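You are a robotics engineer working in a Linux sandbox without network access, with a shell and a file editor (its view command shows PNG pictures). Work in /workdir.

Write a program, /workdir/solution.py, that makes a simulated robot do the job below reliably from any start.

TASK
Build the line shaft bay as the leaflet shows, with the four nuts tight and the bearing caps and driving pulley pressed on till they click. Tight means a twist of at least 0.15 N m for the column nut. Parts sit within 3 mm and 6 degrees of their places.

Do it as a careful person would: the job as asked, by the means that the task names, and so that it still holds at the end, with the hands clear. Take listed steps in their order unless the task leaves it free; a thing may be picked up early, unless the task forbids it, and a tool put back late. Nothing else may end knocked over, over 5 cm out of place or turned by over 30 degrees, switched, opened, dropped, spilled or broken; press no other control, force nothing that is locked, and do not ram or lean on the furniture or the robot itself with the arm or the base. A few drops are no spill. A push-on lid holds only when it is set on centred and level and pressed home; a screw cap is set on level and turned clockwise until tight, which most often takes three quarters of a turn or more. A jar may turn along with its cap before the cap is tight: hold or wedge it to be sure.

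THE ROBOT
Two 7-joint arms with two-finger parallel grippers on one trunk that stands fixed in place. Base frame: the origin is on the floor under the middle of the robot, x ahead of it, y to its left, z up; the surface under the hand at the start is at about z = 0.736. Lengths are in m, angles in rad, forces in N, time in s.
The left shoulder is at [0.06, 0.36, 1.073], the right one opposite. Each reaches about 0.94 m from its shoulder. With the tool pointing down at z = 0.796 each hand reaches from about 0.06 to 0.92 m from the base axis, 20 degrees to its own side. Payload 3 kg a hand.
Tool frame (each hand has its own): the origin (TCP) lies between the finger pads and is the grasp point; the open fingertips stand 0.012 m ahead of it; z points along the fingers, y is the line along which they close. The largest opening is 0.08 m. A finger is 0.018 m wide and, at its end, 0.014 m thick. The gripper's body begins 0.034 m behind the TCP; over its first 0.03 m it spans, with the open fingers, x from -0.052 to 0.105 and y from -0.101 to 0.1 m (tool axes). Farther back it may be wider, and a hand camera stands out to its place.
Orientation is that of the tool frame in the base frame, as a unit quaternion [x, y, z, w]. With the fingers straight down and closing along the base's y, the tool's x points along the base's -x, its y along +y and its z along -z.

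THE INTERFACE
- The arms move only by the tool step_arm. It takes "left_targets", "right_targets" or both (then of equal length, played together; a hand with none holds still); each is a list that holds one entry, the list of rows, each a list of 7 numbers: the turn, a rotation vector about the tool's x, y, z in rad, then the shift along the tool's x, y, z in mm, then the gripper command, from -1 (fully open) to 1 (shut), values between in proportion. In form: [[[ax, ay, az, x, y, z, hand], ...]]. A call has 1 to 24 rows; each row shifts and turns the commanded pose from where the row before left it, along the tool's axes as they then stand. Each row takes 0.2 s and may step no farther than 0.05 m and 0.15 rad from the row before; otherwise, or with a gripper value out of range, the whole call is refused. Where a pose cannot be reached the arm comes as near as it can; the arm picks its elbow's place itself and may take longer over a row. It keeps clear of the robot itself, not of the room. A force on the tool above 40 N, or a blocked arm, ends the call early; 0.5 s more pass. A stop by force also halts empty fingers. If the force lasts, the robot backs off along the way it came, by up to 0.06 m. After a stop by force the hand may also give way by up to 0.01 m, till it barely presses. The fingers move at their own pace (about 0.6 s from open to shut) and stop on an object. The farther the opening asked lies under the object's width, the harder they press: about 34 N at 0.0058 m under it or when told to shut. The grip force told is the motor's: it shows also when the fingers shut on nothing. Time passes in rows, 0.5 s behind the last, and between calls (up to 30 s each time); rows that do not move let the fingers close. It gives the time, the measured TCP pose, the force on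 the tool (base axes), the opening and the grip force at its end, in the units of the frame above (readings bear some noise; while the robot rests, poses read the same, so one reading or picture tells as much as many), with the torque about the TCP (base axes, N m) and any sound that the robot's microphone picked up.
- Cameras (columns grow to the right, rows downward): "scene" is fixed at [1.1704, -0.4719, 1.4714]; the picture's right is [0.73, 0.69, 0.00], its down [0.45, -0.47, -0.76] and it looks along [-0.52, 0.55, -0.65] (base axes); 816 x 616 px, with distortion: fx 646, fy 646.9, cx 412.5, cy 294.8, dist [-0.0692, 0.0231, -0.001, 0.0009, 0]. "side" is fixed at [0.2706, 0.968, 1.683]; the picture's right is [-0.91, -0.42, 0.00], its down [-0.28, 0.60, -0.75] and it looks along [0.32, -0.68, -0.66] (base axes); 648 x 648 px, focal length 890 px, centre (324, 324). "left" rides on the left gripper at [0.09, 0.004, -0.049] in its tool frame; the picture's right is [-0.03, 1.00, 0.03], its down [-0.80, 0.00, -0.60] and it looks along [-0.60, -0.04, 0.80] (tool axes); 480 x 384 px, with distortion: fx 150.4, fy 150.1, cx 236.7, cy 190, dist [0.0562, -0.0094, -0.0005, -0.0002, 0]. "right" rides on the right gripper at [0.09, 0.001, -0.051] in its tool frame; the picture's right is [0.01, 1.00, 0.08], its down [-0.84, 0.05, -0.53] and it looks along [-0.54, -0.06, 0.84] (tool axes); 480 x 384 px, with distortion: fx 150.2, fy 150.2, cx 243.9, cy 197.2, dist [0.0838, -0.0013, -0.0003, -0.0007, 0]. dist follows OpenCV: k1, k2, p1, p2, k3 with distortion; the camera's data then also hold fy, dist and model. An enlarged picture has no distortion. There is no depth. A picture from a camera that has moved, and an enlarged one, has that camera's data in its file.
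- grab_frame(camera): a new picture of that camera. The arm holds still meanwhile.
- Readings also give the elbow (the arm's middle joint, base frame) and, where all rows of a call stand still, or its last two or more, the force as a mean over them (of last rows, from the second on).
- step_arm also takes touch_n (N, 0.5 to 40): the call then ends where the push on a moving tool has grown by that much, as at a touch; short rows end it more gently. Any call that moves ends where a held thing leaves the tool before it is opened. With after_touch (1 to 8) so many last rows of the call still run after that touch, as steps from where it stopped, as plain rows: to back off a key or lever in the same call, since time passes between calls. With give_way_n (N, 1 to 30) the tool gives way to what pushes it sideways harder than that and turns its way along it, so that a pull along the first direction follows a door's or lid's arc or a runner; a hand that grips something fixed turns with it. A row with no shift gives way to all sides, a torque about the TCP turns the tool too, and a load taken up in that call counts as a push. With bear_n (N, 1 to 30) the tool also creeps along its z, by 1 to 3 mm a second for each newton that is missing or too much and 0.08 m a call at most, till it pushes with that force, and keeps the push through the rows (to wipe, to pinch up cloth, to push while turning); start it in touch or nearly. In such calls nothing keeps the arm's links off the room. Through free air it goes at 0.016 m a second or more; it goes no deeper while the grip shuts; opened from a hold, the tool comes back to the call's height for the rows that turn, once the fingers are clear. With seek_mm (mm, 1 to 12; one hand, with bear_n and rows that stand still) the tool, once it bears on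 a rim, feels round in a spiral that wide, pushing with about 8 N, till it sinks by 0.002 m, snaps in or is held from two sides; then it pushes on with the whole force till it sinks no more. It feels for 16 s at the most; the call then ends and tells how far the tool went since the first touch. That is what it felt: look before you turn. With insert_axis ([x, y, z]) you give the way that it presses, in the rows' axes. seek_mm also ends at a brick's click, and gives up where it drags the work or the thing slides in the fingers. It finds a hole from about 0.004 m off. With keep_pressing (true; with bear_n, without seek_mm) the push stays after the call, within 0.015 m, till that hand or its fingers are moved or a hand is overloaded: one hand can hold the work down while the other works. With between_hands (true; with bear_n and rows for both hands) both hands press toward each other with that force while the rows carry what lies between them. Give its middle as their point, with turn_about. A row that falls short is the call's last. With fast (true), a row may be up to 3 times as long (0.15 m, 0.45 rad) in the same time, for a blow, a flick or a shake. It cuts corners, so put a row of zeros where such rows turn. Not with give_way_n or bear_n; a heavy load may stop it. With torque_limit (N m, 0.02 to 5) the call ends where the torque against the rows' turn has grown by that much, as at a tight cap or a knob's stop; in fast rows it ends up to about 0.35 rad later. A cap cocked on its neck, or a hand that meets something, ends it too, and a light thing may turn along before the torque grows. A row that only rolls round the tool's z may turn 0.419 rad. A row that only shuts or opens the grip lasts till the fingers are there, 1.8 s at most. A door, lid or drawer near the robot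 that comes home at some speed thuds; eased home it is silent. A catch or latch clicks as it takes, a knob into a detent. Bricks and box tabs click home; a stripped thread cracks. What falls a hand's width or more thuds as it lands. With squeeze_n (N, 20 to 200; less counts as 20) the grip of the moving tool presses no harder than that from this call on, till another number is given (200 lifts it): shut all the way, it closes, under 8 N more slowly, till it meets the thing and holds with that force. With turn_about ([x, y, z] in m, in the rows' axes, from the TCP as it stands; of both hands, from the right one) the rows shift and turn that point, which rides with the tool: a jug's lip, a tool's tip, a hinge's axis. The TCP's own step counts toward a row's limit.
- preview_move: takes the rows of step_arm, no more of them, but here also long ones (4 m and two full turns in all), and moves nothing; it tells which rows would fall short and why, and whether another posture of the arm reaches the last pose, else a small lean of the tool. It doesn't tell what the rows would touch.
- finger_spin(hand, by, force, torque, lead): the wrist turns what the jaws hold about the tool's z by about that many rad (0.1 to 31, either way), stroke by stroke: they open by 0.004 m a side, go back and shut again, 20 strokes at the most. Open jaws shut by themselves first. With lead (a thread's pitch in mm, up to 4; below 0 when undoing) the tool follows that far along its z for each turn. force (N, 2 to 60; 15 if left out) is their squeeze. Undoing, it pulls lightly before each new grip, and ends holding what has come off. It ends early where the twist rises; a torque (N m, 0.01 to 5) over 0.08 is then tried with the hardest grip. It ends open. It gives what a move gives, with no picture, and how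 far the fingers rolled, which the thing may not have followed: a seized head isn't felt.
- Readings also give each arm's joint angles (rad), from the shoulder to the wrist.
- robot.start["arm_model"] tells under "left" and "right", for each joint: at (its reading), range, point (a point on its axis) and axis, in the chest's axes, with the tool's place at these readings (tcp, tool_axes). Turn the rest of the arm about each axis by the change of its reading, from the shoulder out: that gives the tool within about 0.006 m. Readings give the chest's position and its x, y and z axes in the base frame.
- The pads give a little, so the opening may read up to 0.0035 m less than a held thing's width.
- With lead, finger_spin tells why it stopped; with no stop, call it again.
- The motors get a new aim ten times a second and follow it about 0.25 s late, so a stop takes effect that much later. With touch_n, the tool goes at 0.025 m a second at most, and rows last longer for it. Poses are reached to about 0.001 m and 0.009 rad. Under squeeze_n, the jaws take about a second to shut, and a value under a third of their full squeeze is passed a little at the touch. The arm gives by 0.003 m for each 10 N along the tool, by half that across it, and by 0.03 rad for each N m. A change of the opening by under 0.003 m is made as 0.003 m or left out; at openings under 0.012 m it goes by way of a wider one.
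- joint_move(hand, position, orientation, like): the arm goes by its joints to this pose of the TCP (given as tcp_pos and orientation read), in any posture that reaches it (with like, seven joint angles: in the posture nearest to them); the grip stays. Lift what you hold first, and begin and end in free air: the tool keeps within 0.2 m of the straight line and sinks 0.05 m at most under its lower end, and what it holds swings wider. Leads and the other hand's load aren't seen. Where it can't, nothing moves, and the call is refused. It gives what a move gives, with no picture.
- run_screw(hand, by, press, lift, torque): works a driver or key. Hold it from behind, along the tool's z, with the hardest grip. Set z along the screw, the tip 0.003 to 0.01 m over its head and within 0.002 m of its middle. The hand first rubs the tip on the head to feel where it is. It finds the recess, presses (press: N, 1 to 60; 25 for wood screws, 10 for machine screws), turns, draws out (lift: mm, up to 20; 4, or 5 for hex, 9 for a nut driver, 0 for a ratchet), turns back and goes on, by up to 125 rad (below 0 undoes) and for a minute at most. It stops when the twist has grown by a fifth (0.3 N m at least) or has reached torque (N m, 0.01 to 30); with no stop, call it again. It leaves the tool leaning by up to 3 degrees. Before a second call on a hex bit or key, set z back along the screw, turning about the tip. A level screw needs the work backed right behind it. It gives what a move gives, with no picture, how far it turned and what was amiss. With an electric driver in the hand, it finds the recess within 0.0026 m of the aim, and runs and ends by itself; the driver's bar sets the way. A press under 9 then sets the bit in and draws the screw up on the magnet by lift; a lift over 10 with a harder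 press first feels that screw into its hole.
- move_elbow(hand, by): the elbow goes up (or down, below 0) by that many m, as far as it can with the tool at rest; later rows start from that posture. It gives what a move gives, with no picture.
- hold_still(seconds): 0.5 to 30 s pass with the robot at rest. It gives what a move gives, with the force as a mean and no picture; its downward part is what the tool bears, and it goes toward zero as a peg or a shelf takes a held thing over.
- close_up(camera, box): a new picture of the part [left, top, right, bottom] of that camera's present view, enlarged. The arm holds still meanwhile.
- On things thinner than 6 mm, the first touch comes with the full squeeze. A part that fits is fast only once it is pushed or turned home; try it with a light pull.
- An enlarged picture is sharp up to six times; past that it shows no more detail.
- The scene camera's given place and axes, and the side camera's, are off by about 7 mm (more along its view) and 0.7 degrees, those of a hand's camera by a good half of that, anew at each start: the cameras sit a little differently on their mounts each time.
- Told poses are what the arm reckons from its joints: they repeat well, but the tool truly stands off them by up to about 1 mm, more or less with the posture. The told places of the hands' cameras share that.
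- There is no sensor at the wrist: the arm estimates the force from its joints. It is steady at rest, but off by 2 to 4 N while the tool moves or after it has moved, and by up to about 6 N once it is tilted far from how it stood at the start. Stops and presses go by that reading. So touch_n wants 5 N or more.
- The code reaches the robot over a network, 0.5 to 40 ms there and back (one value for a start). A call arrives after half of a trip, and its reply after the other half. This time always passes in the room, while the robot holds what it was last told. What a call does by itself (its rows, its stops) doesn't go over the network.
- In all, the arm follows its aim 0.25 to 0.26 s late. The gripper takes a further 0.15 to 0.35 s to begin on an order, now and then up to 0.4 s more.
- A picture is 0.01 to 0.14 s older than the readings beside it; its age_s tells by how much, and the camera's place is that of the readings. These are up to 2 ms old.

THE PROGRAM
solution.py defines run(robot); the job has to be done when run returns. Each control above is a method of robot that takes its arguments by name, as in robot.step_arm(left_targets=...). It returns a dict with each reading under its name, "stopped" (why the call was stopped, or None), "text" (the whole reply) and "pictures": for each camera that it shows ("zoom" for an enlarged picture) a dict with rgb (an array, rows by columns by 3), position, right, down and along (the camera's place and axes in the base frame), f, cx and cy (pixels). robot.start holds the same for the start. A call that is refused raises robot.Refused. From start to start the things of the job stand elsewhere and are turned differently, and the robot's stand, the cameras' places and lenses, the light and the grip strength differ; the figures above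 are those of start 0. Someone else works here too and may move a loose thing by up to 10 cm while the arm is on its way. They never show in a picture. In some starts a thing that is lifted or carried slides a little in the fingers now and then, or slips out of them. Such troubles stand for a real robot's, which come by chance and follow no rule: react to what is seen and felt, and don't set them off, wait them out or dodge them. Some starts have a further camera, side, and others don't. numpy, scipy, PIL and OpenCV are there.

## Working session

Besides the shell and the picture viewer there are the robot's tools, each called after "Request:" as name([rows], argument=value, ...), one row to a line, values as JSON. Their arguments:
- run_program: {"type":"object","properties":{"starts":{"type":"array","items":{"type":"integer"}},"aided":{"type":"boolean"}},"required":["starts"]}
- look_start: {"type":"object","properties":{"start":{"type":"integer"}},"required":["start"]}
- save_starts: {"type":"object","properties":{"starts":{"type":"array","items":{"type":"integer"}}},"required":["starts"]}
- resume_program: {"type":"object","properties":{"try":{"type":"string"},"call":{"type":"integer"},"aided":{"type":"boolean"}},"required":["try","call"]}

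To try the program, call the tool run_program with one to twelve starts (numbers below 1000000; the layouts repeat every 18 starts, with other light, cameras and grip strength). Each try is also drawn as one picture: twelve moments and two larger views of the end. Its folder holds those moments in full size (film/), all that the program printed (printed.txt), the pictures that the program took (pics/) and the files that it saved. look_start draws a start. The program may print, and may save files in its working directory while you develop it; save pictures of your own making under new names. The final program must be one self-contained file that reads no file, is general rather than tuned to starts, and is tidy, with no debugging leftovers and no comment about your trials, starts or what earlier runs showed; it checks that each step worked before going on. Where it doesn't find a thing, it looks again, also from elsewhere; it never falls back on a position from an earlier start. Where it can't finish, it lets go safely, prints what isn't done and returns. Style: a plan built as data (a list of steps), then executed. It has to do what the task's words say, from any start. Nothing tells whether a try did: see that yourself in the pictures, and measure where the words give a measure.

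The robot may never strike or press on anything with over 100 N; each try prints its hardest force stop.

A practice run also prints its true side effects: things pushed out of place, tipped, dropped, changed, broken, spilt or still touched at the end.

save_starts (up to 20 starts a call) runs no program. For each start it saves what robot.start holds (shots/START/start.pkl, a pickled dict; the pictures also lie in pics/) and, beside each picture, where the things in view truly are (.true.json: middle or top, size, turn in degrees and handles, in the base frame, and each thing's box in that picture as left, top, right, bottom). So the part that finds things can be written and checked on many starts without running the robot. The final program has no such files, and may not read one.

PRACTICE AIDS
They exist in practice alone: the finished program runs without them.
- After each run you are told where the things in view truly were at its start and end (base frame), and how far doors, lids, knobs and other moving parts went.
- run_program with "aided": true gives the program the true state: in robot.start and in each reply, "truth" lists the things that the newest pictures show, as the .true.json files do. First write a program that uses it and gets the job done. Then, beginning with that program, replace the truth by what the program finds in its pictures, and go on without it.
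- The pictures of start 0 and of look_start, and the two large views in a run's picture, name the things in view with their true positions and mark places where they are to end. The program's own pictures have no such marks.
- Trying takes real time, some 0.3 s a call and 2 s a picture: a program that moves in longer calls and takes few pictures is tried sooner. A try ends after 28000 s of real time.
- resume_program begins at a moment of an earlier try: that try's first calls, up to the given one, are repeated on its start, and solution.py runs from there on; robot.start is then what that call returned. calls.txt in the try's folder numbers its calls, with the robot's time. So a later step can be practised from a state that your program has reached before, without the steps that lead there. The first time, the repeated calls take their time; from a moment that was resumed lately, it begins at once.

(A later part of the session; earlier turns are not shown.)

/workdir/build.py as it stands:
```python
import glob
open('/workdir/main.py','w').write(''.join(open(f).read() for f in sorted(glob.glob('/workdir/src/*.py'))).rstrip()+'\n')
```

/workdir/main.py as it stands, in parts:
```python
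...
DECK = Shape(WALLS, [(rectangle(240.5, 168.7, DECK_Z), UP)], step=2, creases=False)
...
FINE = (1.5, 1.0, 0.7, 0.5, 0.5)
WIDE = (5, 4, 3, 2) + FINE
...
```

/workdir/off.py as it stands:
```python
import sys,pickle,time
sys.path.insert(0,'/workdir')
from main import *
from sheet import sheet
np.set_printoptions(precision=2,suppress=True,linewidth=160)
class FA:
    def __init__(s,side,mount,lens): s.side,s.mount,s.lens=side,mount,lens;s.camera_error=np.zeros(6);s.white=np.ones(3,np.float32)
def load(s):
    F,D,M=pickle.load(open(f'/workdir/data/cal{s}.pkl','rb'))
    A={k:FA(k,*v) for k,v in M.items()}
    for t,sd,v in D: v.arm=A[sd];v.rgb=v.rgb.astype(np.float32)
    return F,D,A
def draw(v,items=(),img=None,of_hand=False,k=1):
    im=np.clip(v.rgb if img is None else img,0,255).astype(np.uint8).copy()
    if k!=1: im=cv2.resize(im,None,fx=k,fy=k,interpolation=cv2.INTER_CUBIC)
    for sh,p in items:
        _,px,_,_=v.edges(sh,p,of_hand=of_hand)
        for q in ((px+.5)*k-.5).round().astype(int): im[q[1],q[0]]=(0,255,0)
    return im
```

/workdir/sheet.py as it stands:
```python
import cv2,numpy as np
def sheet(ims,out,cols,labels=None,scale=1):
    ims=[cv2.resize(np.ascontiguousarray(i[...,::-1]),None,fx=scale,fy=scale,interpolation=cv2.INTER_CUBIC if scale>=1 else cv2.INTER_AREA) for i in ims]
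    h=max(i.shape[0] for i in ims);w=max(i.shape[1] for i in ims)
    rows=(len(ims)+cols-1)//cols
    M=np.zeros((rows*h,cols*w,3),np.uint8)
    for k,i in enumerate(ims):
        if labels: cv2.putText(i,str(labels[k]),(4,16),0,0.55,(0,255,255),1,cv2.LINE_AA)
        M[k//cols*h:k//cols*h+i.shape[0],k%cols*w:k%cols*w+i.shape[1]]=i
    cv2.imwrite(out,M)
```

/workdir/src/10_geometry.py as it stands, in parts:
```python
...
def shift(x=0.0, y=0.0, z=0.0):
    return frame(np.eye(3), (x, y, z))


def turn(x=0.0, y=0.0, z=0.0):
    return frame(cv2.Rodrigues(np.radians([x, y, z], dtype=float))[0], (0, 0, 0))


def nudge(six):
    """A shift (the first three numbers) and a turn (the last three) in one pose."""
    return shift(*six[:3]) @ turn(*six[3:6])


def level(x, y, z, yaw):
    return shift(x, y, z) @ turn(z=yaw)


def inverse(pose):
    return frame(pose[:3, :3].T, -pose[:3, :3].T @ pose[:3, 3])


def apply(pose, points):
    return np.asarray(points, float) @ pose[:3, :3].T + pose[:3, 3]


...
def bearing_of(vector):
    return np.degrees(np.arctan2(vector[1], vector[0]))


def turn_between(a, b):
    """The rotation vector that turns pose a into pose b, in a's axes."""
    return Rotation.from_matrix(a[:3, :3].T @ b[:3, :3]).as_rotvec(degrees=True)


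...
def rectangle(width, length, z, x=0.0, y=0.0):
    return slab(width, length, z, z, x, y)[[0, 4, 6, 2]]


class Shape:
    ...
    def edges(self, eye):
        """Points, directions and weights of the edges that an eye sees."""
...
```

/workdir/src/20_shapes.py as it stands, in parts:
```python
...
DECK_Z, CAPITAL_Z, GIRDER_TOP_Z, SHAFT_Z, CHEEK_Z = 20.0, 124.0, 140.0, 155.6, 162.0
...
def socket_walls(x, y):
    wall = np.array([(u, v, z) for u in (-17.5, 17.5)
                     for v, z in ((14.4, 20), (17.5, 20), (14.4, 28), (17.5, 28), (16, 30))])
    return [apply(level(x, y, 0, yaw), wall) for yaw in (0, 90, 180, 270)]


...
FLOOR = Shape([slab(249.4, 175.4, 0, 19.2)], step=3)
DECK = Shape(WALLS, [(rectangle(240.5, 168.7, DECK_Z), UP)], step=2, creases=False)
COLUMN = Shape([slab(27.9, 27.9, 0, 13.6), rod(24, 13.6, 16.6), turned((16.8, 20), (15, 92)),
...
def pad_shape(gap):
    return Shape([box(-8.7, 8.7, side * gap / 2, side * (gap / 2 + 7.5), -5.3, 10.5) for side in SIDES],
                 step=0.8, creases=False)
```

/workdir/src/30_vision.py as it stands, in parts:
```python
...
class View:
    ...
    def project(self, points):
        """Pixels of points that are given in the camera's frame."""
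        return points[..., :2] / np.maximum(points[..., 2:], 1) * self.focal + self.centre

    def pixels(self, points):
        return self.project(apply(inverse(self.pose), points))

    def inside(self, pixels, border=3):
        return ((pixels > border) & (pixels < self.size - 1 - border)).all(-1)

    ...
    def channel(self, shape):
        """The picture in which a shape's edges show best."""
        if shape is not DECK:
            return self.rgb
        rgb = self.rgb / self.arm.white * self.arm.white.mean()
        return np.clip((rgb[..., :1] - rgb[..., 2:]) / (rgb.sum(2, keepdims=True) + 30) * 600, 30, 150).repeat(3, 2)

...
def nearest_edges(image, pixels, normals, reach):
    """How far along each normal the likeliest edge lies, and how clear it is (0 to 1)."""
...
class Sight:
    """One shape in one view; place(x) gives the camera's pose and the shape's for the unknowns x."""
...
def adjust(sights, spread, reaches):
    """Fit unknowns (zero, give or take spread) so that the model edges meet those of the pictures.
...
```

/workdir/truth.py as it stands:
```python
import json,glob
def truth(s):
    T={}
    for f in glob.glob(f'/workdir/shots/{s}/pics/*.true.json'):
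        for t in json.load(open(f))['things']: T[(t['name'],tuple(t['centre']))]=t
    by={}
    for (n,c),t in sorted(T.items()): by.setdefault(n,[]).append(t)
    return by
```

View /workdir/v/a.png

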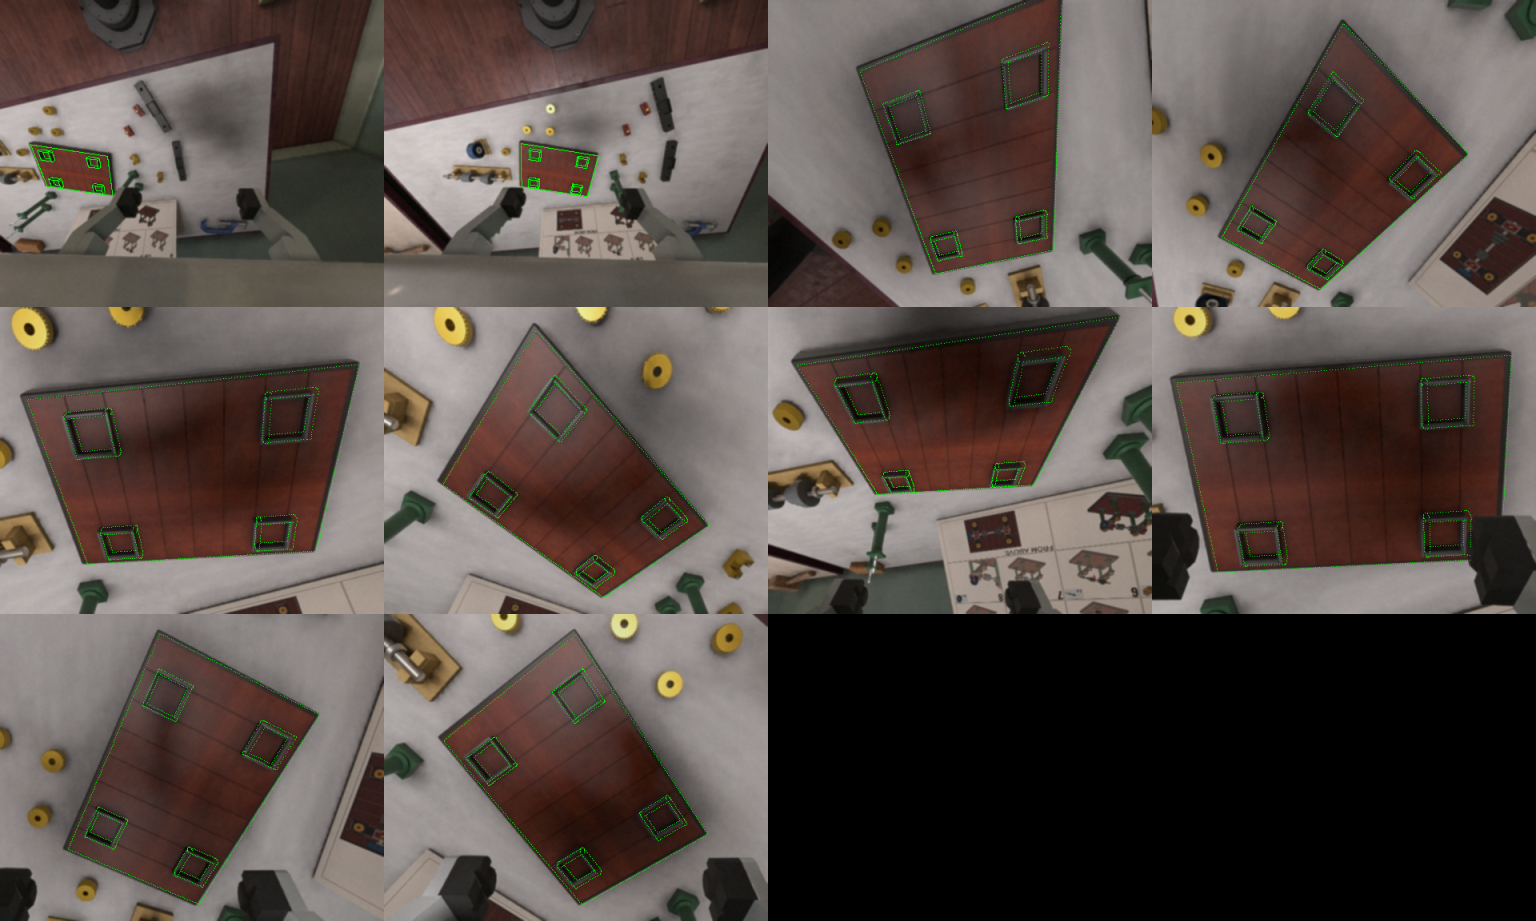

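```bash
cd /workdir && cat > t2.py <<'EOF'
from off import *
def calib(views,F,arm,shape=DECK,pads=(),reaches=(10,8,6)+WIDE):
    base=arm.camera_error.copy()
    def pl(v): return lambda x:(v.told@nudge(base+x[:6]),F@nudge(x[6:12]))
    S=[Sight(v,shape,pl(v)) for v in views]
    x,met,l=adjust(S,[3,3,7,.6,.6,.6,10,10,10,0,0,3],reaches)
    arm.camera_error=base+x[:6]
    return F@nudge(x[6:]),met,x
if __name__=='__main__':
  out={}
  for s in (0,6,12,21):
    F,D,A=load(s)
    for sd in A:
        a=A[sd]
        sv=[v for t,d,v in D if t=='survey' and d==sd]
        px=np.concatenate([v.rgb[150:230].reshape(-1,3) for v in sv]); 
        pale=px[(px.max(1)-px.min(1)<.3*px.max(1))&(px.max(1)>100)]
        a.white=np.median(pale,0).astype(np.float32)
        t0=time.time()
        fv=[v for t,d,v in D if t=='floor' and d==sd]
        F1,met,x=calib(fv,F,a)
        e1=a.camera_error.copy();t1=time.time()-t0
        av=[v for t,d,v in D if t in('floor','sock') and d==sd]
        F2,met2,x=calib(av,F1,a,reaches=FINE)
        print(s,sd,'f',round(a.lens['f']),len(fv),'white',a.white,'t %.1f'%t1)
        print('   ',e1,(inverse(F)@F1)[:3,3],turn_between(F,F1)[2].round(2),'met %.2f'%met)
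        print('   ',a.camera_error,(inverse(F)@F2)[:3,3],turn_between(F,F2)[2].round(2),'met %.2f'%met2)
        out[s,sd]=(a.camera_error,a.white,F2)
  pickle.dump(out,open('data/calres.pkl','wb'))
EOF
python t2.py
```

```text
0 left f 150 8 white [155.62 149.   146.62] t 0.7
    [ 0.35  0.72 -2.78  0.07  0.33  0.01] [ 0.71  0.65 -0.82] -0.43 met 0.61
    [ 0.12  0.89 -3.06  0.07  0.36 -0.  ] [ 0.66  0.65 -0.69] -0.4 met 0.58
0 right f 150 8 white [164.62 160.25 163.12] t 0.7
    [-1.8   3.18  5.84  0.33 -0.2  -0.14] [ 0.21  0.18 -2.78] -0.47 met 0.63
    [-1.6   3.26  5.58  0.34 -0.27 -0.15] [ 0.43  0.1  -2.75] -0.46 met 0.57
6 left f 198 8 white [150.75 142.25 119.69] t 0.7
    [-1.15 -0.86  0.58 -0.   -0.    0.14] [ 0.08  0.17 -0.66] 0.32 met 0.60
    [-0.78 -0.84  0.57  0.02 -0.08  0.12] [ 0.04  0.06 -0.85] 0.32 met 0.55
6 right f 207 8 white [193.38 183.38 155.12] t 0.7
    [-0.78  3.79 -4.35 -0.45  0.2   0.  ] [-0.02 -1.08 -0.89] 0.12 met 0.63
    [-1.51  4.23 -4.64 -0.4   0.31  0.  ] [-0.04 -1.15 -0.9 ] 0.13 met 0.57
12 left f 152 9 white [133.38 120.91 117.75] t 0.8
    [ 1.35 -3.4   1.32 -0.28  0.35  0.07] [ 0.58 -1.03 -1.13] -0.0 met 0.61
    [ 1.43 -3.29  1.36 -0.24  0.33  0.05] [ 0.58 -0.97 -1.58] 0.01 met 0.55
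12 right f 164 8 white [153.38 136.5  131.25] t 0.7
    [-0.3   0.34  7.97  0.29 -0.14 -0.11] [-0.25  0.08  0.4 ] 0.0 met 0.65
    [-0.36 -0.15  8.29  0.23 -0.15 -0.08] [-0.31  0.21 -0.15] 0.04 met 0.56
21 left f 184 8 white [186.5 175.  168. ] t 0.7
    [ 1.17 -1.63  0.49 -0.07 -0.01 -0.48] [ 0.34  0.35 -0.66] 0.3 met 0.60
    [ 1.7  -1.88  0.35 -0.09 -0.11 -0.51] [ 0.19  0.14 -0.85] 0.23 met 0.56
21 right f 173 8 white [193.25 183.25 175.38] t 0.7
    [-1.69  1.09  3.05  0.09  0.25 -0.11] [-0.8  -0.31 -1.39] 0.2 met 0.52
    [-1.55  1.52  2.72  0.12  0.19 -0.14] [-0.69 -0.39 -0.8 ] 0.24 met 0.48
```

```bash
cd /workdir && cat >> off.py <<'EOF'
def loadc(s):
    F,D,A=load(s);R=pickle.load(open('/workdir/data/calres.pkl','rb'));Fs={}
    for sd,a in A.items(): a.camera_error,a.white,Fs[sd]=R[s,sd]
    return Fs,D,A
EOF
cat > t3.py <<'EOF'
from off import *
ims=[]
for s in (0,21):
    Fs,D,A=loadc(s)
    so=[(sd,v) for t,sd,v in D if t=='sock']
    for sd,v in so[3:40:13]: ims.append(draw(v,[(DECK,Fs[sd])]))
    pa=[(sd,v) for t,sd,v in D if t=='pad']
    for sd,v in [pa[0],pa[4],pa[9]]: ims.append(draw(v,[(pad_shape(v.gap),v.tool)],img=255*(v.rgb/255)**.6,of_hand=True))
sheet(ims,'v/a.png',3,scale=1)
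EOF
python t3.py
```

```text
(no output)
```

View /workdir/v/a.png

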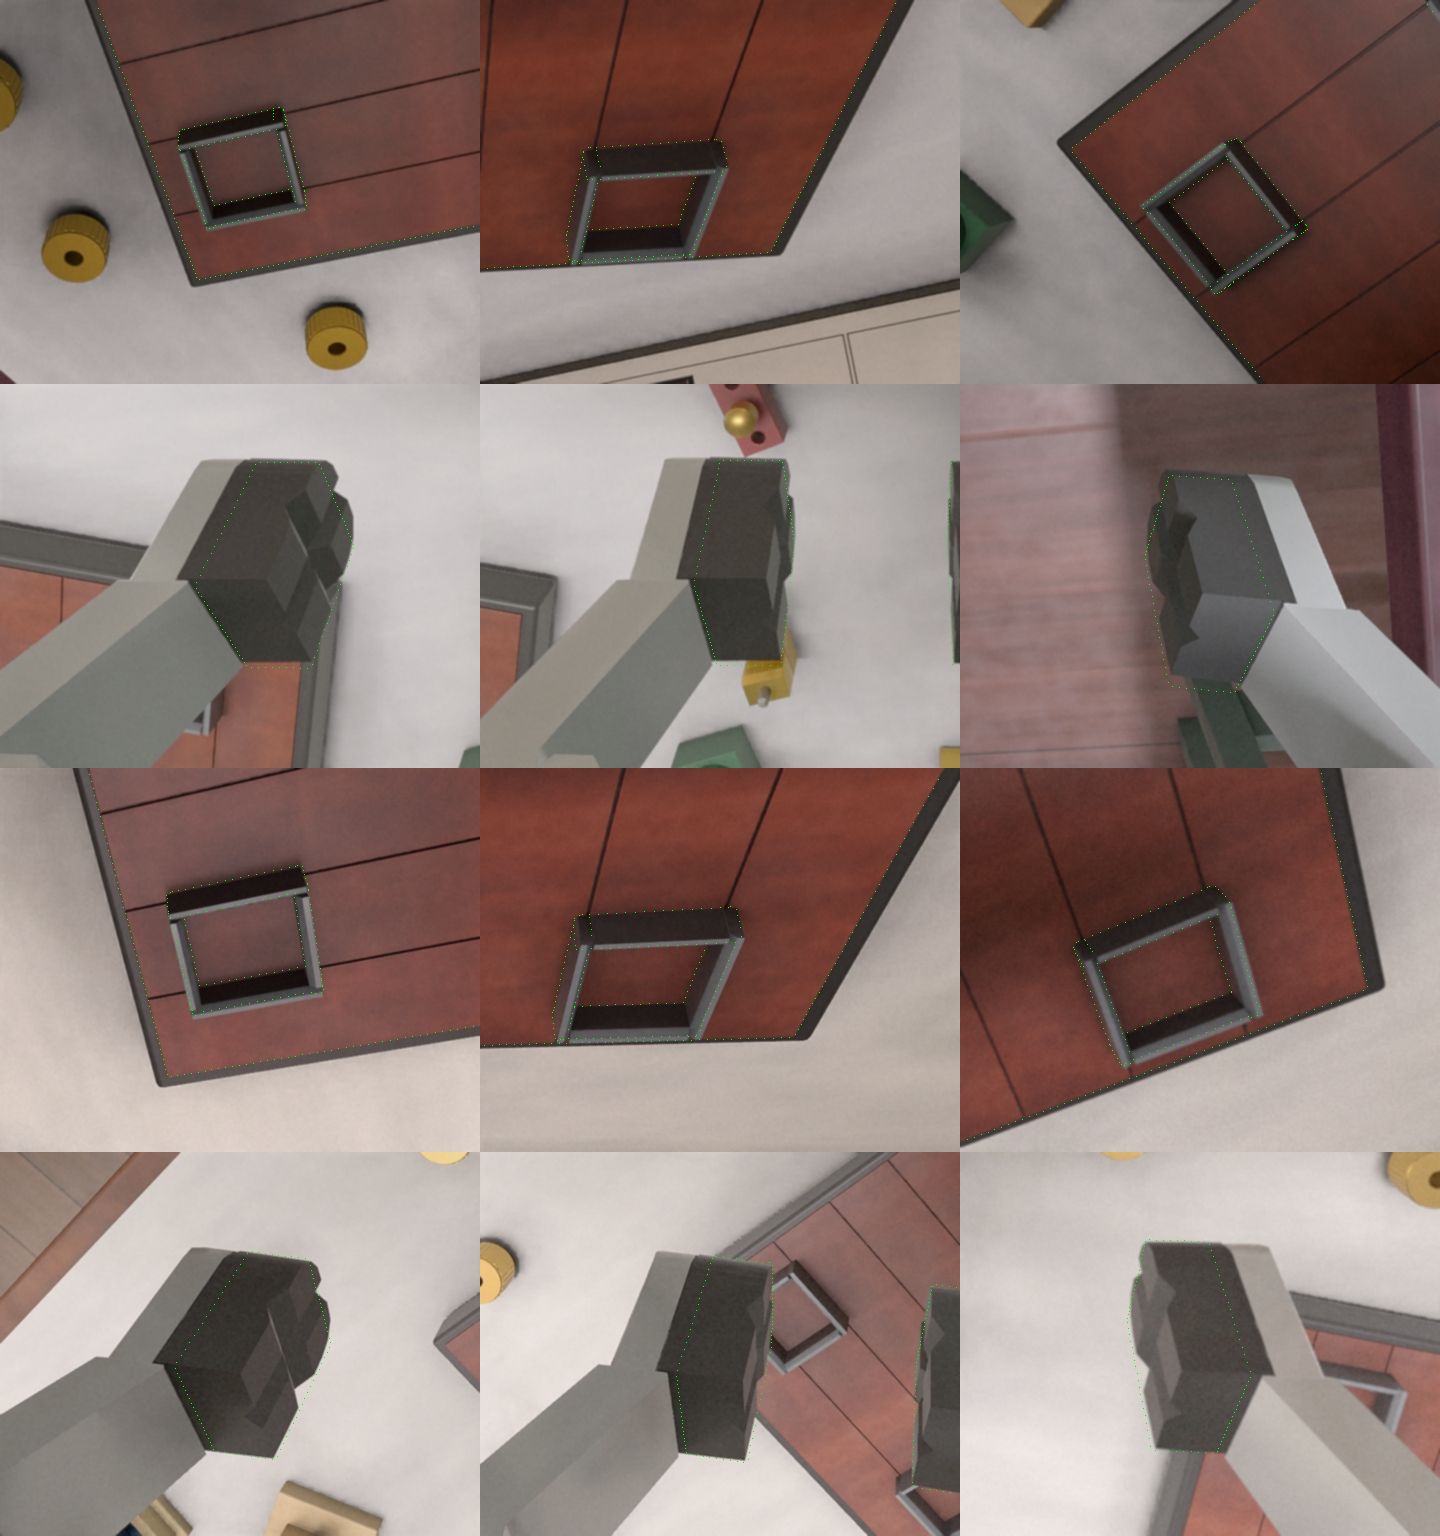

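```bash
cd /workdir && cat > t4.py <<'EOF'
from off import *
# joint fit of deck deformation + per camera (6) + floor (4)
names=['rectX','rectY','sockX','sockY','outer','inner','wallz','ridgez','offX','offY','ridge']
def bases(P):
    B=np.zeros((len(names),len(P),3))
    rect=(abs(P[:,0])>100)|(abs(P[:,1])>80)
    ex=rect&(abs(P[:,0])>120.2);ey=rect&(abs(P[:,1])>84.3)
    B[0,ex,0]=np.sign(P[ex,0]);B[1,ey,1]=np.sign(P[ey,1])
    so=~rect
    B[2,so,0]=np.sign(P[so,0]);B[3,so,1]=np.sign(P[so,1])
    L=P[:,:2]-np.sign(P[:,:2])*(75,55)
    for k in (0,1):
        m=so&(abs(abs(L[:,k])-17.5)<.01);B[4,m,k]=np.sign(L[m,k])
        m=so&(abs(abs(L[:,k])-14.4)<.01);B[5,m,k]=np.sign(L[m,k])
        m=so&(abs(abs(L[:,k])-16)<.01)&(P[:,2]>29.9);B[10,m,k]=np.sign(L[m,k])
    B[6,so&(abs(P[:,2]-28)<.01),2]=1;B[7,so&(P[:,2]>29.9),2]=1
    B[8,rect,0]=1;B[9,rect,1]=1
    return B
cams=[]
for s in (0,6,12,21):
    Fs,D,A=loadc(s)
    for sd in A:
        vs=[v for t,d,v in D if t in('floor','sock') and d==sd]
        ims=[v.channel(DECK)[...,:1].repeat(3,2).astype(np.float16) for v in vs]
        for v in vs: v.rgb=None
        cams.append([A[sd],Fs[sd],vs,ims,s,sd])
    del D
n=len(names);p=np.zeros(n)
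for it,reach in enumerate((1.2,1,.7,.5,.5,.5)):
    N=n+10*len(cams);H=np.eye(N)*.05;g=np.zeros(N);g[:n]=-p*.05;res=[]
    for c,(a,F,vs,ims,s,sd) in enumerate(cams):
        for v,im in zip(vs,ims):
            P,px,nr,w=v.edges(DECK,F)
            if len(P)<5: continue
            B=bases(P);Q=P+np.einsum('k,kij->ij',p,B)
            def pr(Q,x=np.zeros(10)): return v.project(apply(inverse(v.told@nudge(a.camera_error+x[:6]))@F@level(*x[6:]),Q))
            px=pr(Q);sc=v.focal/np.median(apply(inverse(v.pose)@F,P)[:,2])
            o,cl=nearest_edges(im.astype(np.float32),px,nr,max(2,reach*sc))
            J=np.array([((pr(Q+.01*b)-px)*nr).sum(1)/.01 for b in B]+[((pr(Q,.01*np.eye(10)[k])-px)*nr).sum(1)/.01 for k in range(10)]).T
            tol=max(.5,reach*sc/4);tr=.1*w*cl/tol**2/(1+(o/tol)**2)
            idx=np.r_[np.arange(n),n+10*c+np.arange(10)]
            H[np.ix_(idx,idx)]+=(J.T*tr)@J;g[idx]+=(J.T*tr)@o;res.append(abs(o[cl>.5])/sc)
    d=np.linalg.solve(H,g);p+=d[:n]
    for c,cam in enumerate(cams):
        x=d[n+10*c:n+10*c+10];cam[0].camera_error=cam[0].camera_error+x[:6];cam[1]=cam[1]@level(*x[6:])
    print(dict(zip(names,p.round(2).tolist())),np.median(np.concatenate(res)).round(3))
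out={}
for a,F,vs,ims,s,sd in cams: print(s,sd,a.camera_error,F[:3,3]);out[s,sd]=(a.camera_error,a.white,F)
pickle.dump(out,open('data/calres.pkl','wb'))
EOF
python t4.py; python -c "
from truth import truth
for s in (0,6,12,21): print(s,truth(s)['bay floor'][0]['foot_top_z'])"
```

```text
{'rectX': -0.4, 'rectY': -0.27, 'sockX': -0.07, 'sockY': -0.04, 'outer': -0.03, 'inner': -0.01, 'wallz': 0.86, 'ridgez': 0.5, 'offX': 0.03, 'offY': -0.24, 'ridge': 0.26} 0.328
{'rectX': -0.57, 'rectY': -0.39, 'sockX': -0.06, 'sockY': -0.05, 'outer': -0.0, 'inner': 0.02, 'wallz': 1.05, 'ridgez': 0.69, 'offX': 0.03, 'offY': -0.36, 'ridge': 0.46} 0.268
{'rectX': -0.67, 'rectY': -0.46, 'sockX': -0.06, 'sockY': -0.05, 'outer': 0.01, 'inner': 0.05, 'wallz': 1.18, 'ridgez': 0.74, 'offX': 0.02, 'offY': -0.42, 'ridge': 0.54} 0.247
{'rectX': -0.72, 'rectY': -0.49, 'sockX': -0.05, 'sockY': -0.05, 'outer': 0.03, 'inner': 0.06, 'wallz': 1.31, 'ridgez': 0.75, 'offX': 0.02, 'offY': -0.45, 'ridge': 0.57} 0.238
{'rectX': -0.76, 'rectY': -0.52, 'sockX': -0.04, 'sockY': -0.05, 'outer': 0.04, 'inner': 0.08, 'wallz': 1.41, 'ridgez': 0.75, 'offX': 0.01, 'offY': -0.47, 'ridge': 0.59} 0.231
{'rectX': -0.78, 'rectY': -0.53, 'sockX': -0.02, 'sockY': -0.05, 'outer': 0.05, 'inner': 0.09, 'wallz': 1.48, 'ridgez': 0.76, 'offX': 0.01, 'offY': -0.49, 'ridge': 0.61} 0.225
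0 left [ 0.41  1.49 -2.57  0.11  0.32 -0.02] [762.68  61.17 736.63]
0 right [-1.87  3.86  5.87  0.37 -0.23 -0.14] [762.14  61.42 734.72]
6 left [-0.66 -0.15  0.74  0.04 -0.08  0.04] [751.21 -49.88 744.6 ]
6 right [-1.85  5.2  -4.01 -0.27  0.35 -0.03] [750.02 -50.08 744.07]
12 left [ 2.   -2.85  1.74 -0.24  0.23 -0.  ] [801.15 138.36 748.66]
12 right [-0.32  1.09  7.81  0.38 -0.13 -0.16] [802.01 139.08 750.14]
21 left [ 1.73 -1.05  0.38 -0.06 -0.12 -0.52] [ 778.97 -114.11  748.98]
21 right [-1.72  2.02  3.05  0.15  0.21 -0.13] [ 778.9  -113.41  748.58]
0 [0.736, 0.766]
6 [0.744, 0.774]
12 [0.749, 0.779]
21 [0.748, 0.778]
```

```bash
cd /workdir && cat > t5.py <<'EOF'
from off import *
# per-pose free 6dof, shared deck deformation
exec(open('t4.py').read().split('cams=[]')[0].replace("'ridge']","'ridge','rectZ']").replace("    return B","    B[11,rect,2]=1\n    return B"))
mode=sys.argv[1]
cams=[]
for s in (0,6,12,21):
    Fs,D,A=loadc(s)
    G={}
    for t,d,v in D:
        if t in('floor','sock'): G.setdefault((d,tuple(v.tool[:3,3].round(0))),[]).append(v)
    for (sd,_),vs in G.items():
        if len(vs)<4: continue
        ims=[(v.channel(DECK)[...,:1] if mode=='c' else v.rgb.mean(2,keepdims=True)).astype(np.float16) for v in vs]
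        for v in vs: v.rgb=None
        cams.append([A[sd],Fs[sd],vs,ims,s,sd,np.zeros(6)])
    del D
n=len(names);p=np.zeros(n)
for it,reach in enumerate((1.2,1,.7,.5,.5,.5,.5)):
    N=n+6*len(cams);H=np.eye(N)*.05;g=np.zeros(N);g[:n]=-p*.05;res=[];H[2,2]=H[3,3]=1e6
    for c,(a,F,vs,ims,s,sd,acc) in enumerate(cams):
        for v,im in zip(vs,ims):
            P,px,nr,w=v.edges(DECK,F)
            if len(P)<5: continue
            B=bases(P);Q=P+np.einsum('k,kij->ij',p,B)
            def pr(Q,x=np.zeros(6)): return v.project(apply(inverse(v.pose)@F@nudge(x),Q))
            px=pr(Q);sc=v.focal/np.median(apply(inverse(v.pose)@F,P)[:,2])
            o,cl=nearest_edges(im.astype(np.float32).repeat(3,2),px,nr,max(2,reach*sc))
            J=np.array([((pr(Q+.01*b)-px)*nr).sum(1)/.01 for b in B]+[((pr(Q,.01*np.eye(6)[k])-px)*nr).sum(1)/.01 for k in range(6)]).T
            tol=max(.5,reach*sc/4);tr=.1*w*cl/tol**2/(1+(o/tol)**2)
            idx=np.r_[np.arange(n),n+6*c+np.arange(6)]
            H[np.ix_(idx,idx)]+=(J.T*tr)@J;g[idx]+=(J.T*tr)@o;res.append(abs(o[cl>.5])/sc)
    d=np.linalg.solve(H,g);p+=d[:n]
    for c,cam in enumerate(cams):
        x=d[n+6*c:n+6*c+6];cam[1]=cam[1]@nudge(x);cam[6]+=x
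print(dict(zip(names,p.round(2).tolist())),np.median(np.concatenate(res)).round(3))
X=np.array([c[6] for c in cams]);print(X.mean(0),X.std(0))
for c in cams[:14]: print(c[4],c[5],c[6])
EOF
python t5.py c; python t5.py g | head -2
```

```text
{'rectX': -0.61, 'rectY': -0.4, 'sockX': 0.0, 'sockY': -0.0, 'outer': 0.16, 'inner': -0.04, 'wallz': 1.12, 'ridgez': 0.37, 'offX': -0.07, 'offY': -0.24, 'ridge': 0.63, 'rectZ': -0.82} 0.181
[ 0.05 -0.1   0.43  0.01 -0.03 -0.01] [0.12 0.12 0.13 0.07 0.08 0.03]
0 left [ 0.08 -0.27  0.28  0.23  0.05  0.02]
0 left [ 0.2   0.09  0.31  0.1  -0.02 -0.02]
0 left [ 0.03 -0.11  0.52  0.06 -0.    0.  ]
0 left [ 0.18 -0.11  0.25  0.04  0.05  0.04]
0 left [ 0.05  0.07  0.48  0.1  -0.01  0.01]
0 left [-0.01  0.04  0.36  0.04 -0.   -0.01]
0 left [ 0.1  -0.11  0.4   0.04  0.03  0.02]
0 right [-0.06  0.02  0.2   0.02 -0.06 -0.01]
0 right [-0.23  0.02  0.33  0.04  0.04  0.02]
0 right [ 0.03 -0.19  0.43 -0.03  0.02  0.  ]
0 right [-0.03 -0.18  0.45 -0.06  0.04  0.03]
0 right [ 0.14 -0.05  0.44 -0.07  0.04 -0.  ]
0 right [ 0.23 -0.2   0.59  0.01 -0.04 -0.02]
0 right [ 0.08 -0.04  0.37 -0.02 -0.05 -0.01]
{'rectX': -0.64, 'rectY': 0.5, 'sockX': -0.0, 'sockY': 0.0, 'outer': 0.01, 'inner': 0.02, 'wallz': 0.31, 'ridgez': 1.04, 'offX': 0.06, 'offY': 1.12, 'ridge': 0.61, 'rectZ': -0.15} 0.18
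[ 0.01 -0.11 -0.47 -0.04 -0.01  0.01] [0.15 0.16 0.29 0.15 0.09 0.04]
```

```bash
cd /workdir && python - <<'EOF'
s=open('src/20_shapes.py').read()
s=s.replace("((14.4, 20), (17.5, 20), (14.4, 28), (17.5, 28), (16, 30))","((14.4, 20), (17.6, 20), (14.4, 29.2), (17.6, 29.2), (16.6, 30.5))").replace("for u in (-17.5, 17.5)","for u in (-17.6, 17.6)")
s=s.replace("rectangle(240.5, 168.7, DECK_Z)","rectangle(239.2, 167.8, 19.5)")
open('src/20_shapes.py','w').write(s)
EOF
python build.py; python t2.py | grep -v white | awk 'NR%2==0'
cat > t6.py <<'EOF'
from off import *
# pad wire model
names=['tipz','backz','w0','w1','wa','wb','z0','fw']
p=np.array([10.5,-5.3,8.4,8.0,8.4,8.0,-5.3,14.])
def lines(p,g):
    tipz,backz,w0,w1,wa,wb,z0,fw=p;a=8.7
    L=[((a,2,tipz),(a,6.5,tipz)),((-a,1.5,backz),(-a,6.5,backz)),((a,w0,-4.5),(a,w1,9.5)),((a-1,wa,-5.3),(-a+1,wb,-5.3)),((a,3,z0),(a,7,z0))]
    P=[];Dv=[];I=[]
    for i,(A,B) in enumerate(L):
        A=np.array(A);B=np.array(B)
        n=(8,8,16,16,8)[i]
        for s in (-1,1):
            for k in range(n):
                q=A+(B-A)*(k+.5)/n;d=B-A
                P.append((q[0],s*(g/2+q[1]),q[2]));Dv.append((d[0],s*d[1],d[2]));I.append(i)
    return np.array(P),np.array(Dv),np.array(I)
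cams=[]
for s in (0,6,12,21):
    Fs,D,A=loadc(s)
    for sd in A: cams.append((A[sd],[v for t,d,v in D if t=='pad' and d==sd],s,sd,A[sd].camera_error.copy()))
    del D
n=len(p);p0=p.copy()
for it,reach in enumerate((1.5,1.5,1.2,1,.7,.5,.5,.4,.4)):
    N=n+6*len(cams);H=np.diag(np.r_[np.full(n,.01),np.tile(1/np.array([.4,.4,.4,.05,.05,.05])**2,len(cams))]);g=np.zeros(N);res=[];ids=[]
    for c,(a,vs,s,sd,e0) in enumerate(cams):
        g[n+6*c:n+6*c+6]=-np.diag(H)[n+6*c:n+6*c+6]*(a.camera_error-e0)
        for v in vs:
            def pr(p,x=np.zeros(6),dd=0):
                P,Dv,I=lines(p,v.gap);return v.project(apply(inverse(v.told@nudge(a.camera_error+x))@v.tool,P+dd*Dv))
            px=pr(p);al=pr(p,dd=.01)-px;nr=al[:,::-1]*(1,-1)/np.linalg.norm(al,axis=1,keepdims=True);k=v.inside(px);sc=v.focal/100
            o,cl=nearest_edges(v.rgb,px[k],nr[k],reach*sc)
            J=np.array([((pr(p+.01*np.eye(n)[j])-px)*nr).sum(1)/.01 for j in range(n)]+[((pr(p,.01*np.eye(6)[j])-px)*nr).sum(1)/.01 for j in range(6)]).T[k]
            tol=max(.5,reach*sc/4);tr=.1*cl/tol**2/(1+(o/tol)**2)
            idx=np.r_[np.arange(n),n+6*c+np.arange(6)]
            H[np.ix_(idx,idx)]+=(J.T*tr)@J;g[idx]+=(J.T*tr)@o;res.append(np.c_[o/sc,cl,lines(p,v.gap)[2][k],np.full(len(o),round(v.gap,-1))])
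    d=np.linalg.solve(H,g);p=p+d[:n]
    for c,cam in enumerate(cams): cam[0].camera_error=cam[0].camera_error+d[n+6*c:n+6*c+6]
print(dict(zip(names,p.round(2).tolist())))
R=np.vstack(res)
for i in range(5): 
    print(i,[ (round(np.median(r[:,0]),2),round(np.median(abs(r[:,0])),2),round(r[:,1].mean(),2)) for r in (R[(R[:,2]==i)&(R[:,3]==gg)] for gg in (20,50,80))])
for a,vs,s,sd,e0 in cams: print(s,sd,a.camera_error-e0,[round(v.gap,2) for v in vs[::2]])
ims=[]
for a,vs,s,sd,e0 in cams[::3]:
    for v in (vs[0],vs[3]):
        im=(255*(v.rgb/255)**.6).astype(np.uint8);px=v.pixels(apply(v.tool,lines(p,v.gap)[0]))
        for q in px[v.inside(px)].round().astype(int): im[q[1],q[0]]=(0,255,0)
        ims.append(im)
sheet(ims,'v/a.png',3)
EOF
python t6.py | sed 's/np.float64//g'
```

```text
    [ 0.51  1.37 -2.59  0.1   0.3  -0.03] [0.69 0.48 0.86] -0.41 met 0.74
    [-1.73  3.71  5.87  0.35 -0.25 -0.15] [ 0.54 -0.1  -1.04] -0.44 met 0.76
    [-0.8  -0.51  0.87  0.01 -0.07  0.1 ] [-0.05 -0.14  0.72] 0.35 met 0.72
    [-1.76  5.13 -4.07 -0.28  0.34 -0.06] [-0.03 -1.31  0.37] 0.17 met 0.74
    [ 2.   -2.91  1.7  -0.25  0.23 -0.01] [ 0.71 -1.16 -0.04] 0.01 met 0.71
    [-0.38  1.01  7.88  0.38 -0.13 -0.17] [-0.11 -0.2   1.22] 0.11 met 0.65
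    [ 1.7  -1.14  0.35 -0.07 -0.13 -0.52] [ 0.17 -0.38  1.25] 0.23 met 0.73
    [-1.47  2.05  2.99  0.16  0.16 -0.15] [-0.52 -0.55  0.9 ] 0.25 met 0.62
{'tipz': 10.28, 'backz': -4.98, 'w0': 9.43, 'w1': 9.43, 'wa': 8.05, 'wb': 8.03, 'z0': -4.88, 'fw': 14.0}
0 [((0.0), (0.09), (0.97)), ((-0.03), (0.08), (0.91)), ((-0.04), (0.08), (0.94))]
1 [((0.0), (0.04), (0.98)), ((0.0), (0.04), (0.93)), ((0.01), (0.05), (0.92))]
2 [((0.0), (0.04), (0.99)), ((0.0), (0.04), (1.0)), ((-0.01), (0.04), (1.0))]
3 [((0.0), (0.03), (0.99)), ((-0.0), (0.02), (0.99)), ((-0.01), (0.05), (0.99))]
4 [((-0.0), (0.04), (0.45)), ((0.01), (0.05), (0.62)), ((0.01), (0.05), (0.67))]
0 left [-0.35  0.03 -0.05 -0.   -0.03 -0.05] [80.2, 50.2, 20.1]
0 right [-0.25  0.52 -0.12 -0.01  0.02  0.03] [80.2, 50.2, 20.1]
6 left [ 0.58  0.1   0.59  0.    0.   -0.02] [80.0, 50.0, 20.0]
6 right [-0.13 -0.04  0.13  0.   -0.01 -0.03] [80.0, 50.0, 20.0]
12 left [ 0.02 -0.33  0.    0.01  0.   -0.01] [79.9, 50.2, 20.1]
12 right [-0.12 -0.65  0.41  0.02  0.01  0.04] [79.9, 50.2, 20.1]
21 left [ 0.2  -0.45  0.72  0.02  0.02  0.01] [80.1, 50.0, 19.9]
21 right [-0.32 -0.37  0.32  0.01  0.03  0.06] [80.1, 50.0, 19.9]
```

View /workdir/v/a.png

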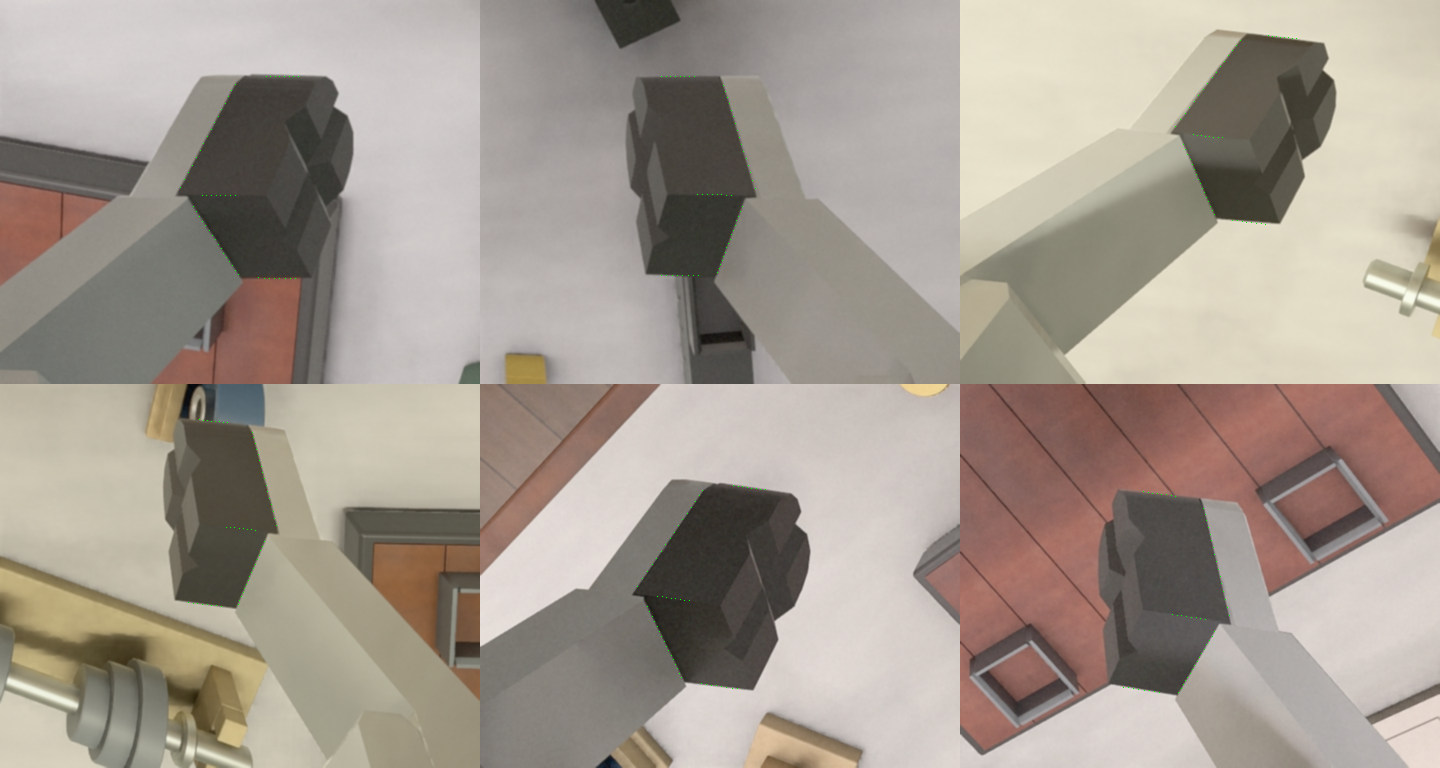

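```bash
cd /workdir
cat > t7.py <<'EOF'
from off import *
from truth import truth
sh={'L':np.array([60,360]),'R':np.array([60,-360])}
def dmin(p): return min(np.linalg.norm(p[:2]-s) for s in sh.values())
for s in range(18):
    T=truth(s);f=T['bay floor'][0];F=level(f['centre'][0]*1000,f['centre'][1]*1000,0,f['yaw'])
    if F[0,1]<0: F=F@turn(z=180)
    def worst(F): return max(dmin(apply(F,(x,55,0))) for x in (-75,75))
    best=min((worst(shift(47*np.cos(a),47*np.sin(a))@F@turn(z=w)),round(np.degrees(a)),w) for a in np.radians(np.arange(90,271,10)) for w in range(-26,27,2))
    b0=min((worst(shift(47*np.cos(a),47*np.sin(a))@F),round(np.degrees(a))) for a in np.radians(np.arange(90,271,10)))
    print(s,F[:2,3].round(),round(bearing_of(F[:3,0])),'stud',round(worst(F)),'shift only',round(b0[0]),'best',round(best[0]),best[1:],'cols',[round(dmin(np.array(c['centre'])*1000)) for c in T['bay column']],'pulR',round(np.linalg.norm(apply(F,(125,0,0))[:2]-sh['R'])),'endL',round(np.linalg.norm(apply(F,(-100,0,0))[:2]-sh['L'])),'shaft',round(dmin(np.array(T['line shaft'][0]['centre'])*1000)))
EOF
python t7.py
```

```text
0 [762.  62.] -100 stud 817 shift only 770 best 767 (180, -6) cols [729, 781, 864, 914] pulR 743 endL 747 shaft 732
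1 [ 807. -135.] -106 stud 868 shift only 821 best 799 (200, 26) cols [730, 825, 832, 877] pulR 720 endL 871 shaft 654
2 [790. 140.] -73 stud 850 shift only 803 best 783 (160, -26) cols [670, 783, 897, 909] pulR 856 endL 712 shaft 801
3 [ 779. -114.] -100 stud 845 shift only 798 best 775 (200, 26) cols [768, 843, 839, 821] pulR 708 endL 827 shaft 673
4 [784.  12.] -76 stud 855 shift only 808 best 787 (180, -16) cols [824, 803, 820, 909] pulR 795 endL 743 shaft 703
5 [ 769. -215.] -97 stud 801 shift only 755 best 736 (200, 18) cols [759, 720, 759, 848] pulR 694 endL 864 shaft 610
6 [751. -50.] -85 stud 810 shift only 763 best 757 (180, 8) cols [797, 784, 825, 869] pulR 726 endL 750 shaft 687
7 [ 733. -265.] -114 stud 767 shift only 720 best 699 (190, 26) cols [747, 838, 821, 905] pulR 622 endL 891 shaft 611
8 [774. 131.] -81 stud 834 shift only 787 best 762 (160, -26) cols [682, 698, 856, 889] pulR 820 endL 710 shaft 775
9 [738. -60.] -80 stud 794 shift only 747 best 745 (180, 4) cols [744, 767, 799, 859] pulR 722 endL 735 shaft 644
10 [738. -98.] -89 stud 806 shift only 759 best 739 (200, 20) cols [785, 836, 791, 868] pulR 694 endL 765 shaft 635
11 [745. -92.] -73 stud 799 shift only 752 best 748 (200, 4) cols [819, 806, 778, 809] pulR 737 endL 746 shaft 660
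12 [802. 139.] -94 stud 846 shift only 799 best 786 (160, -12) cols [733, 734, 865, 909] pulR 823 endL 759 shaft 773
13 [ 750. -132.] -79 stud 794 shift only 747 best 739 (190, 8) cols [775, 791, 840, 902] pulR 722 endL 778 shaft 615
14 [ 759. -131.] -94 stud 816 shift only 769 best 747 (200, 22) cols [782, 814, 884, 898] pulR 698 endL 807 shaft 634
15 [ 717. -124.] -109 stud 788 shift only 741 best 724 (200, 26) cols [800, 760, 781, 878] pulR 627 endL 792 shaft 617
16 [719. -96.] -93 stud 793 shift only 746 best 723 (210, 24) cols [702, 816, 837, 832] pulR 667 endL 754 shaft 644
17 [ 717. -168.] -90 stud 760 shift only 713 best 697 (200, 16) cols [811, 766, 830, 903] pulR 660 endL 784 shaft 640
```

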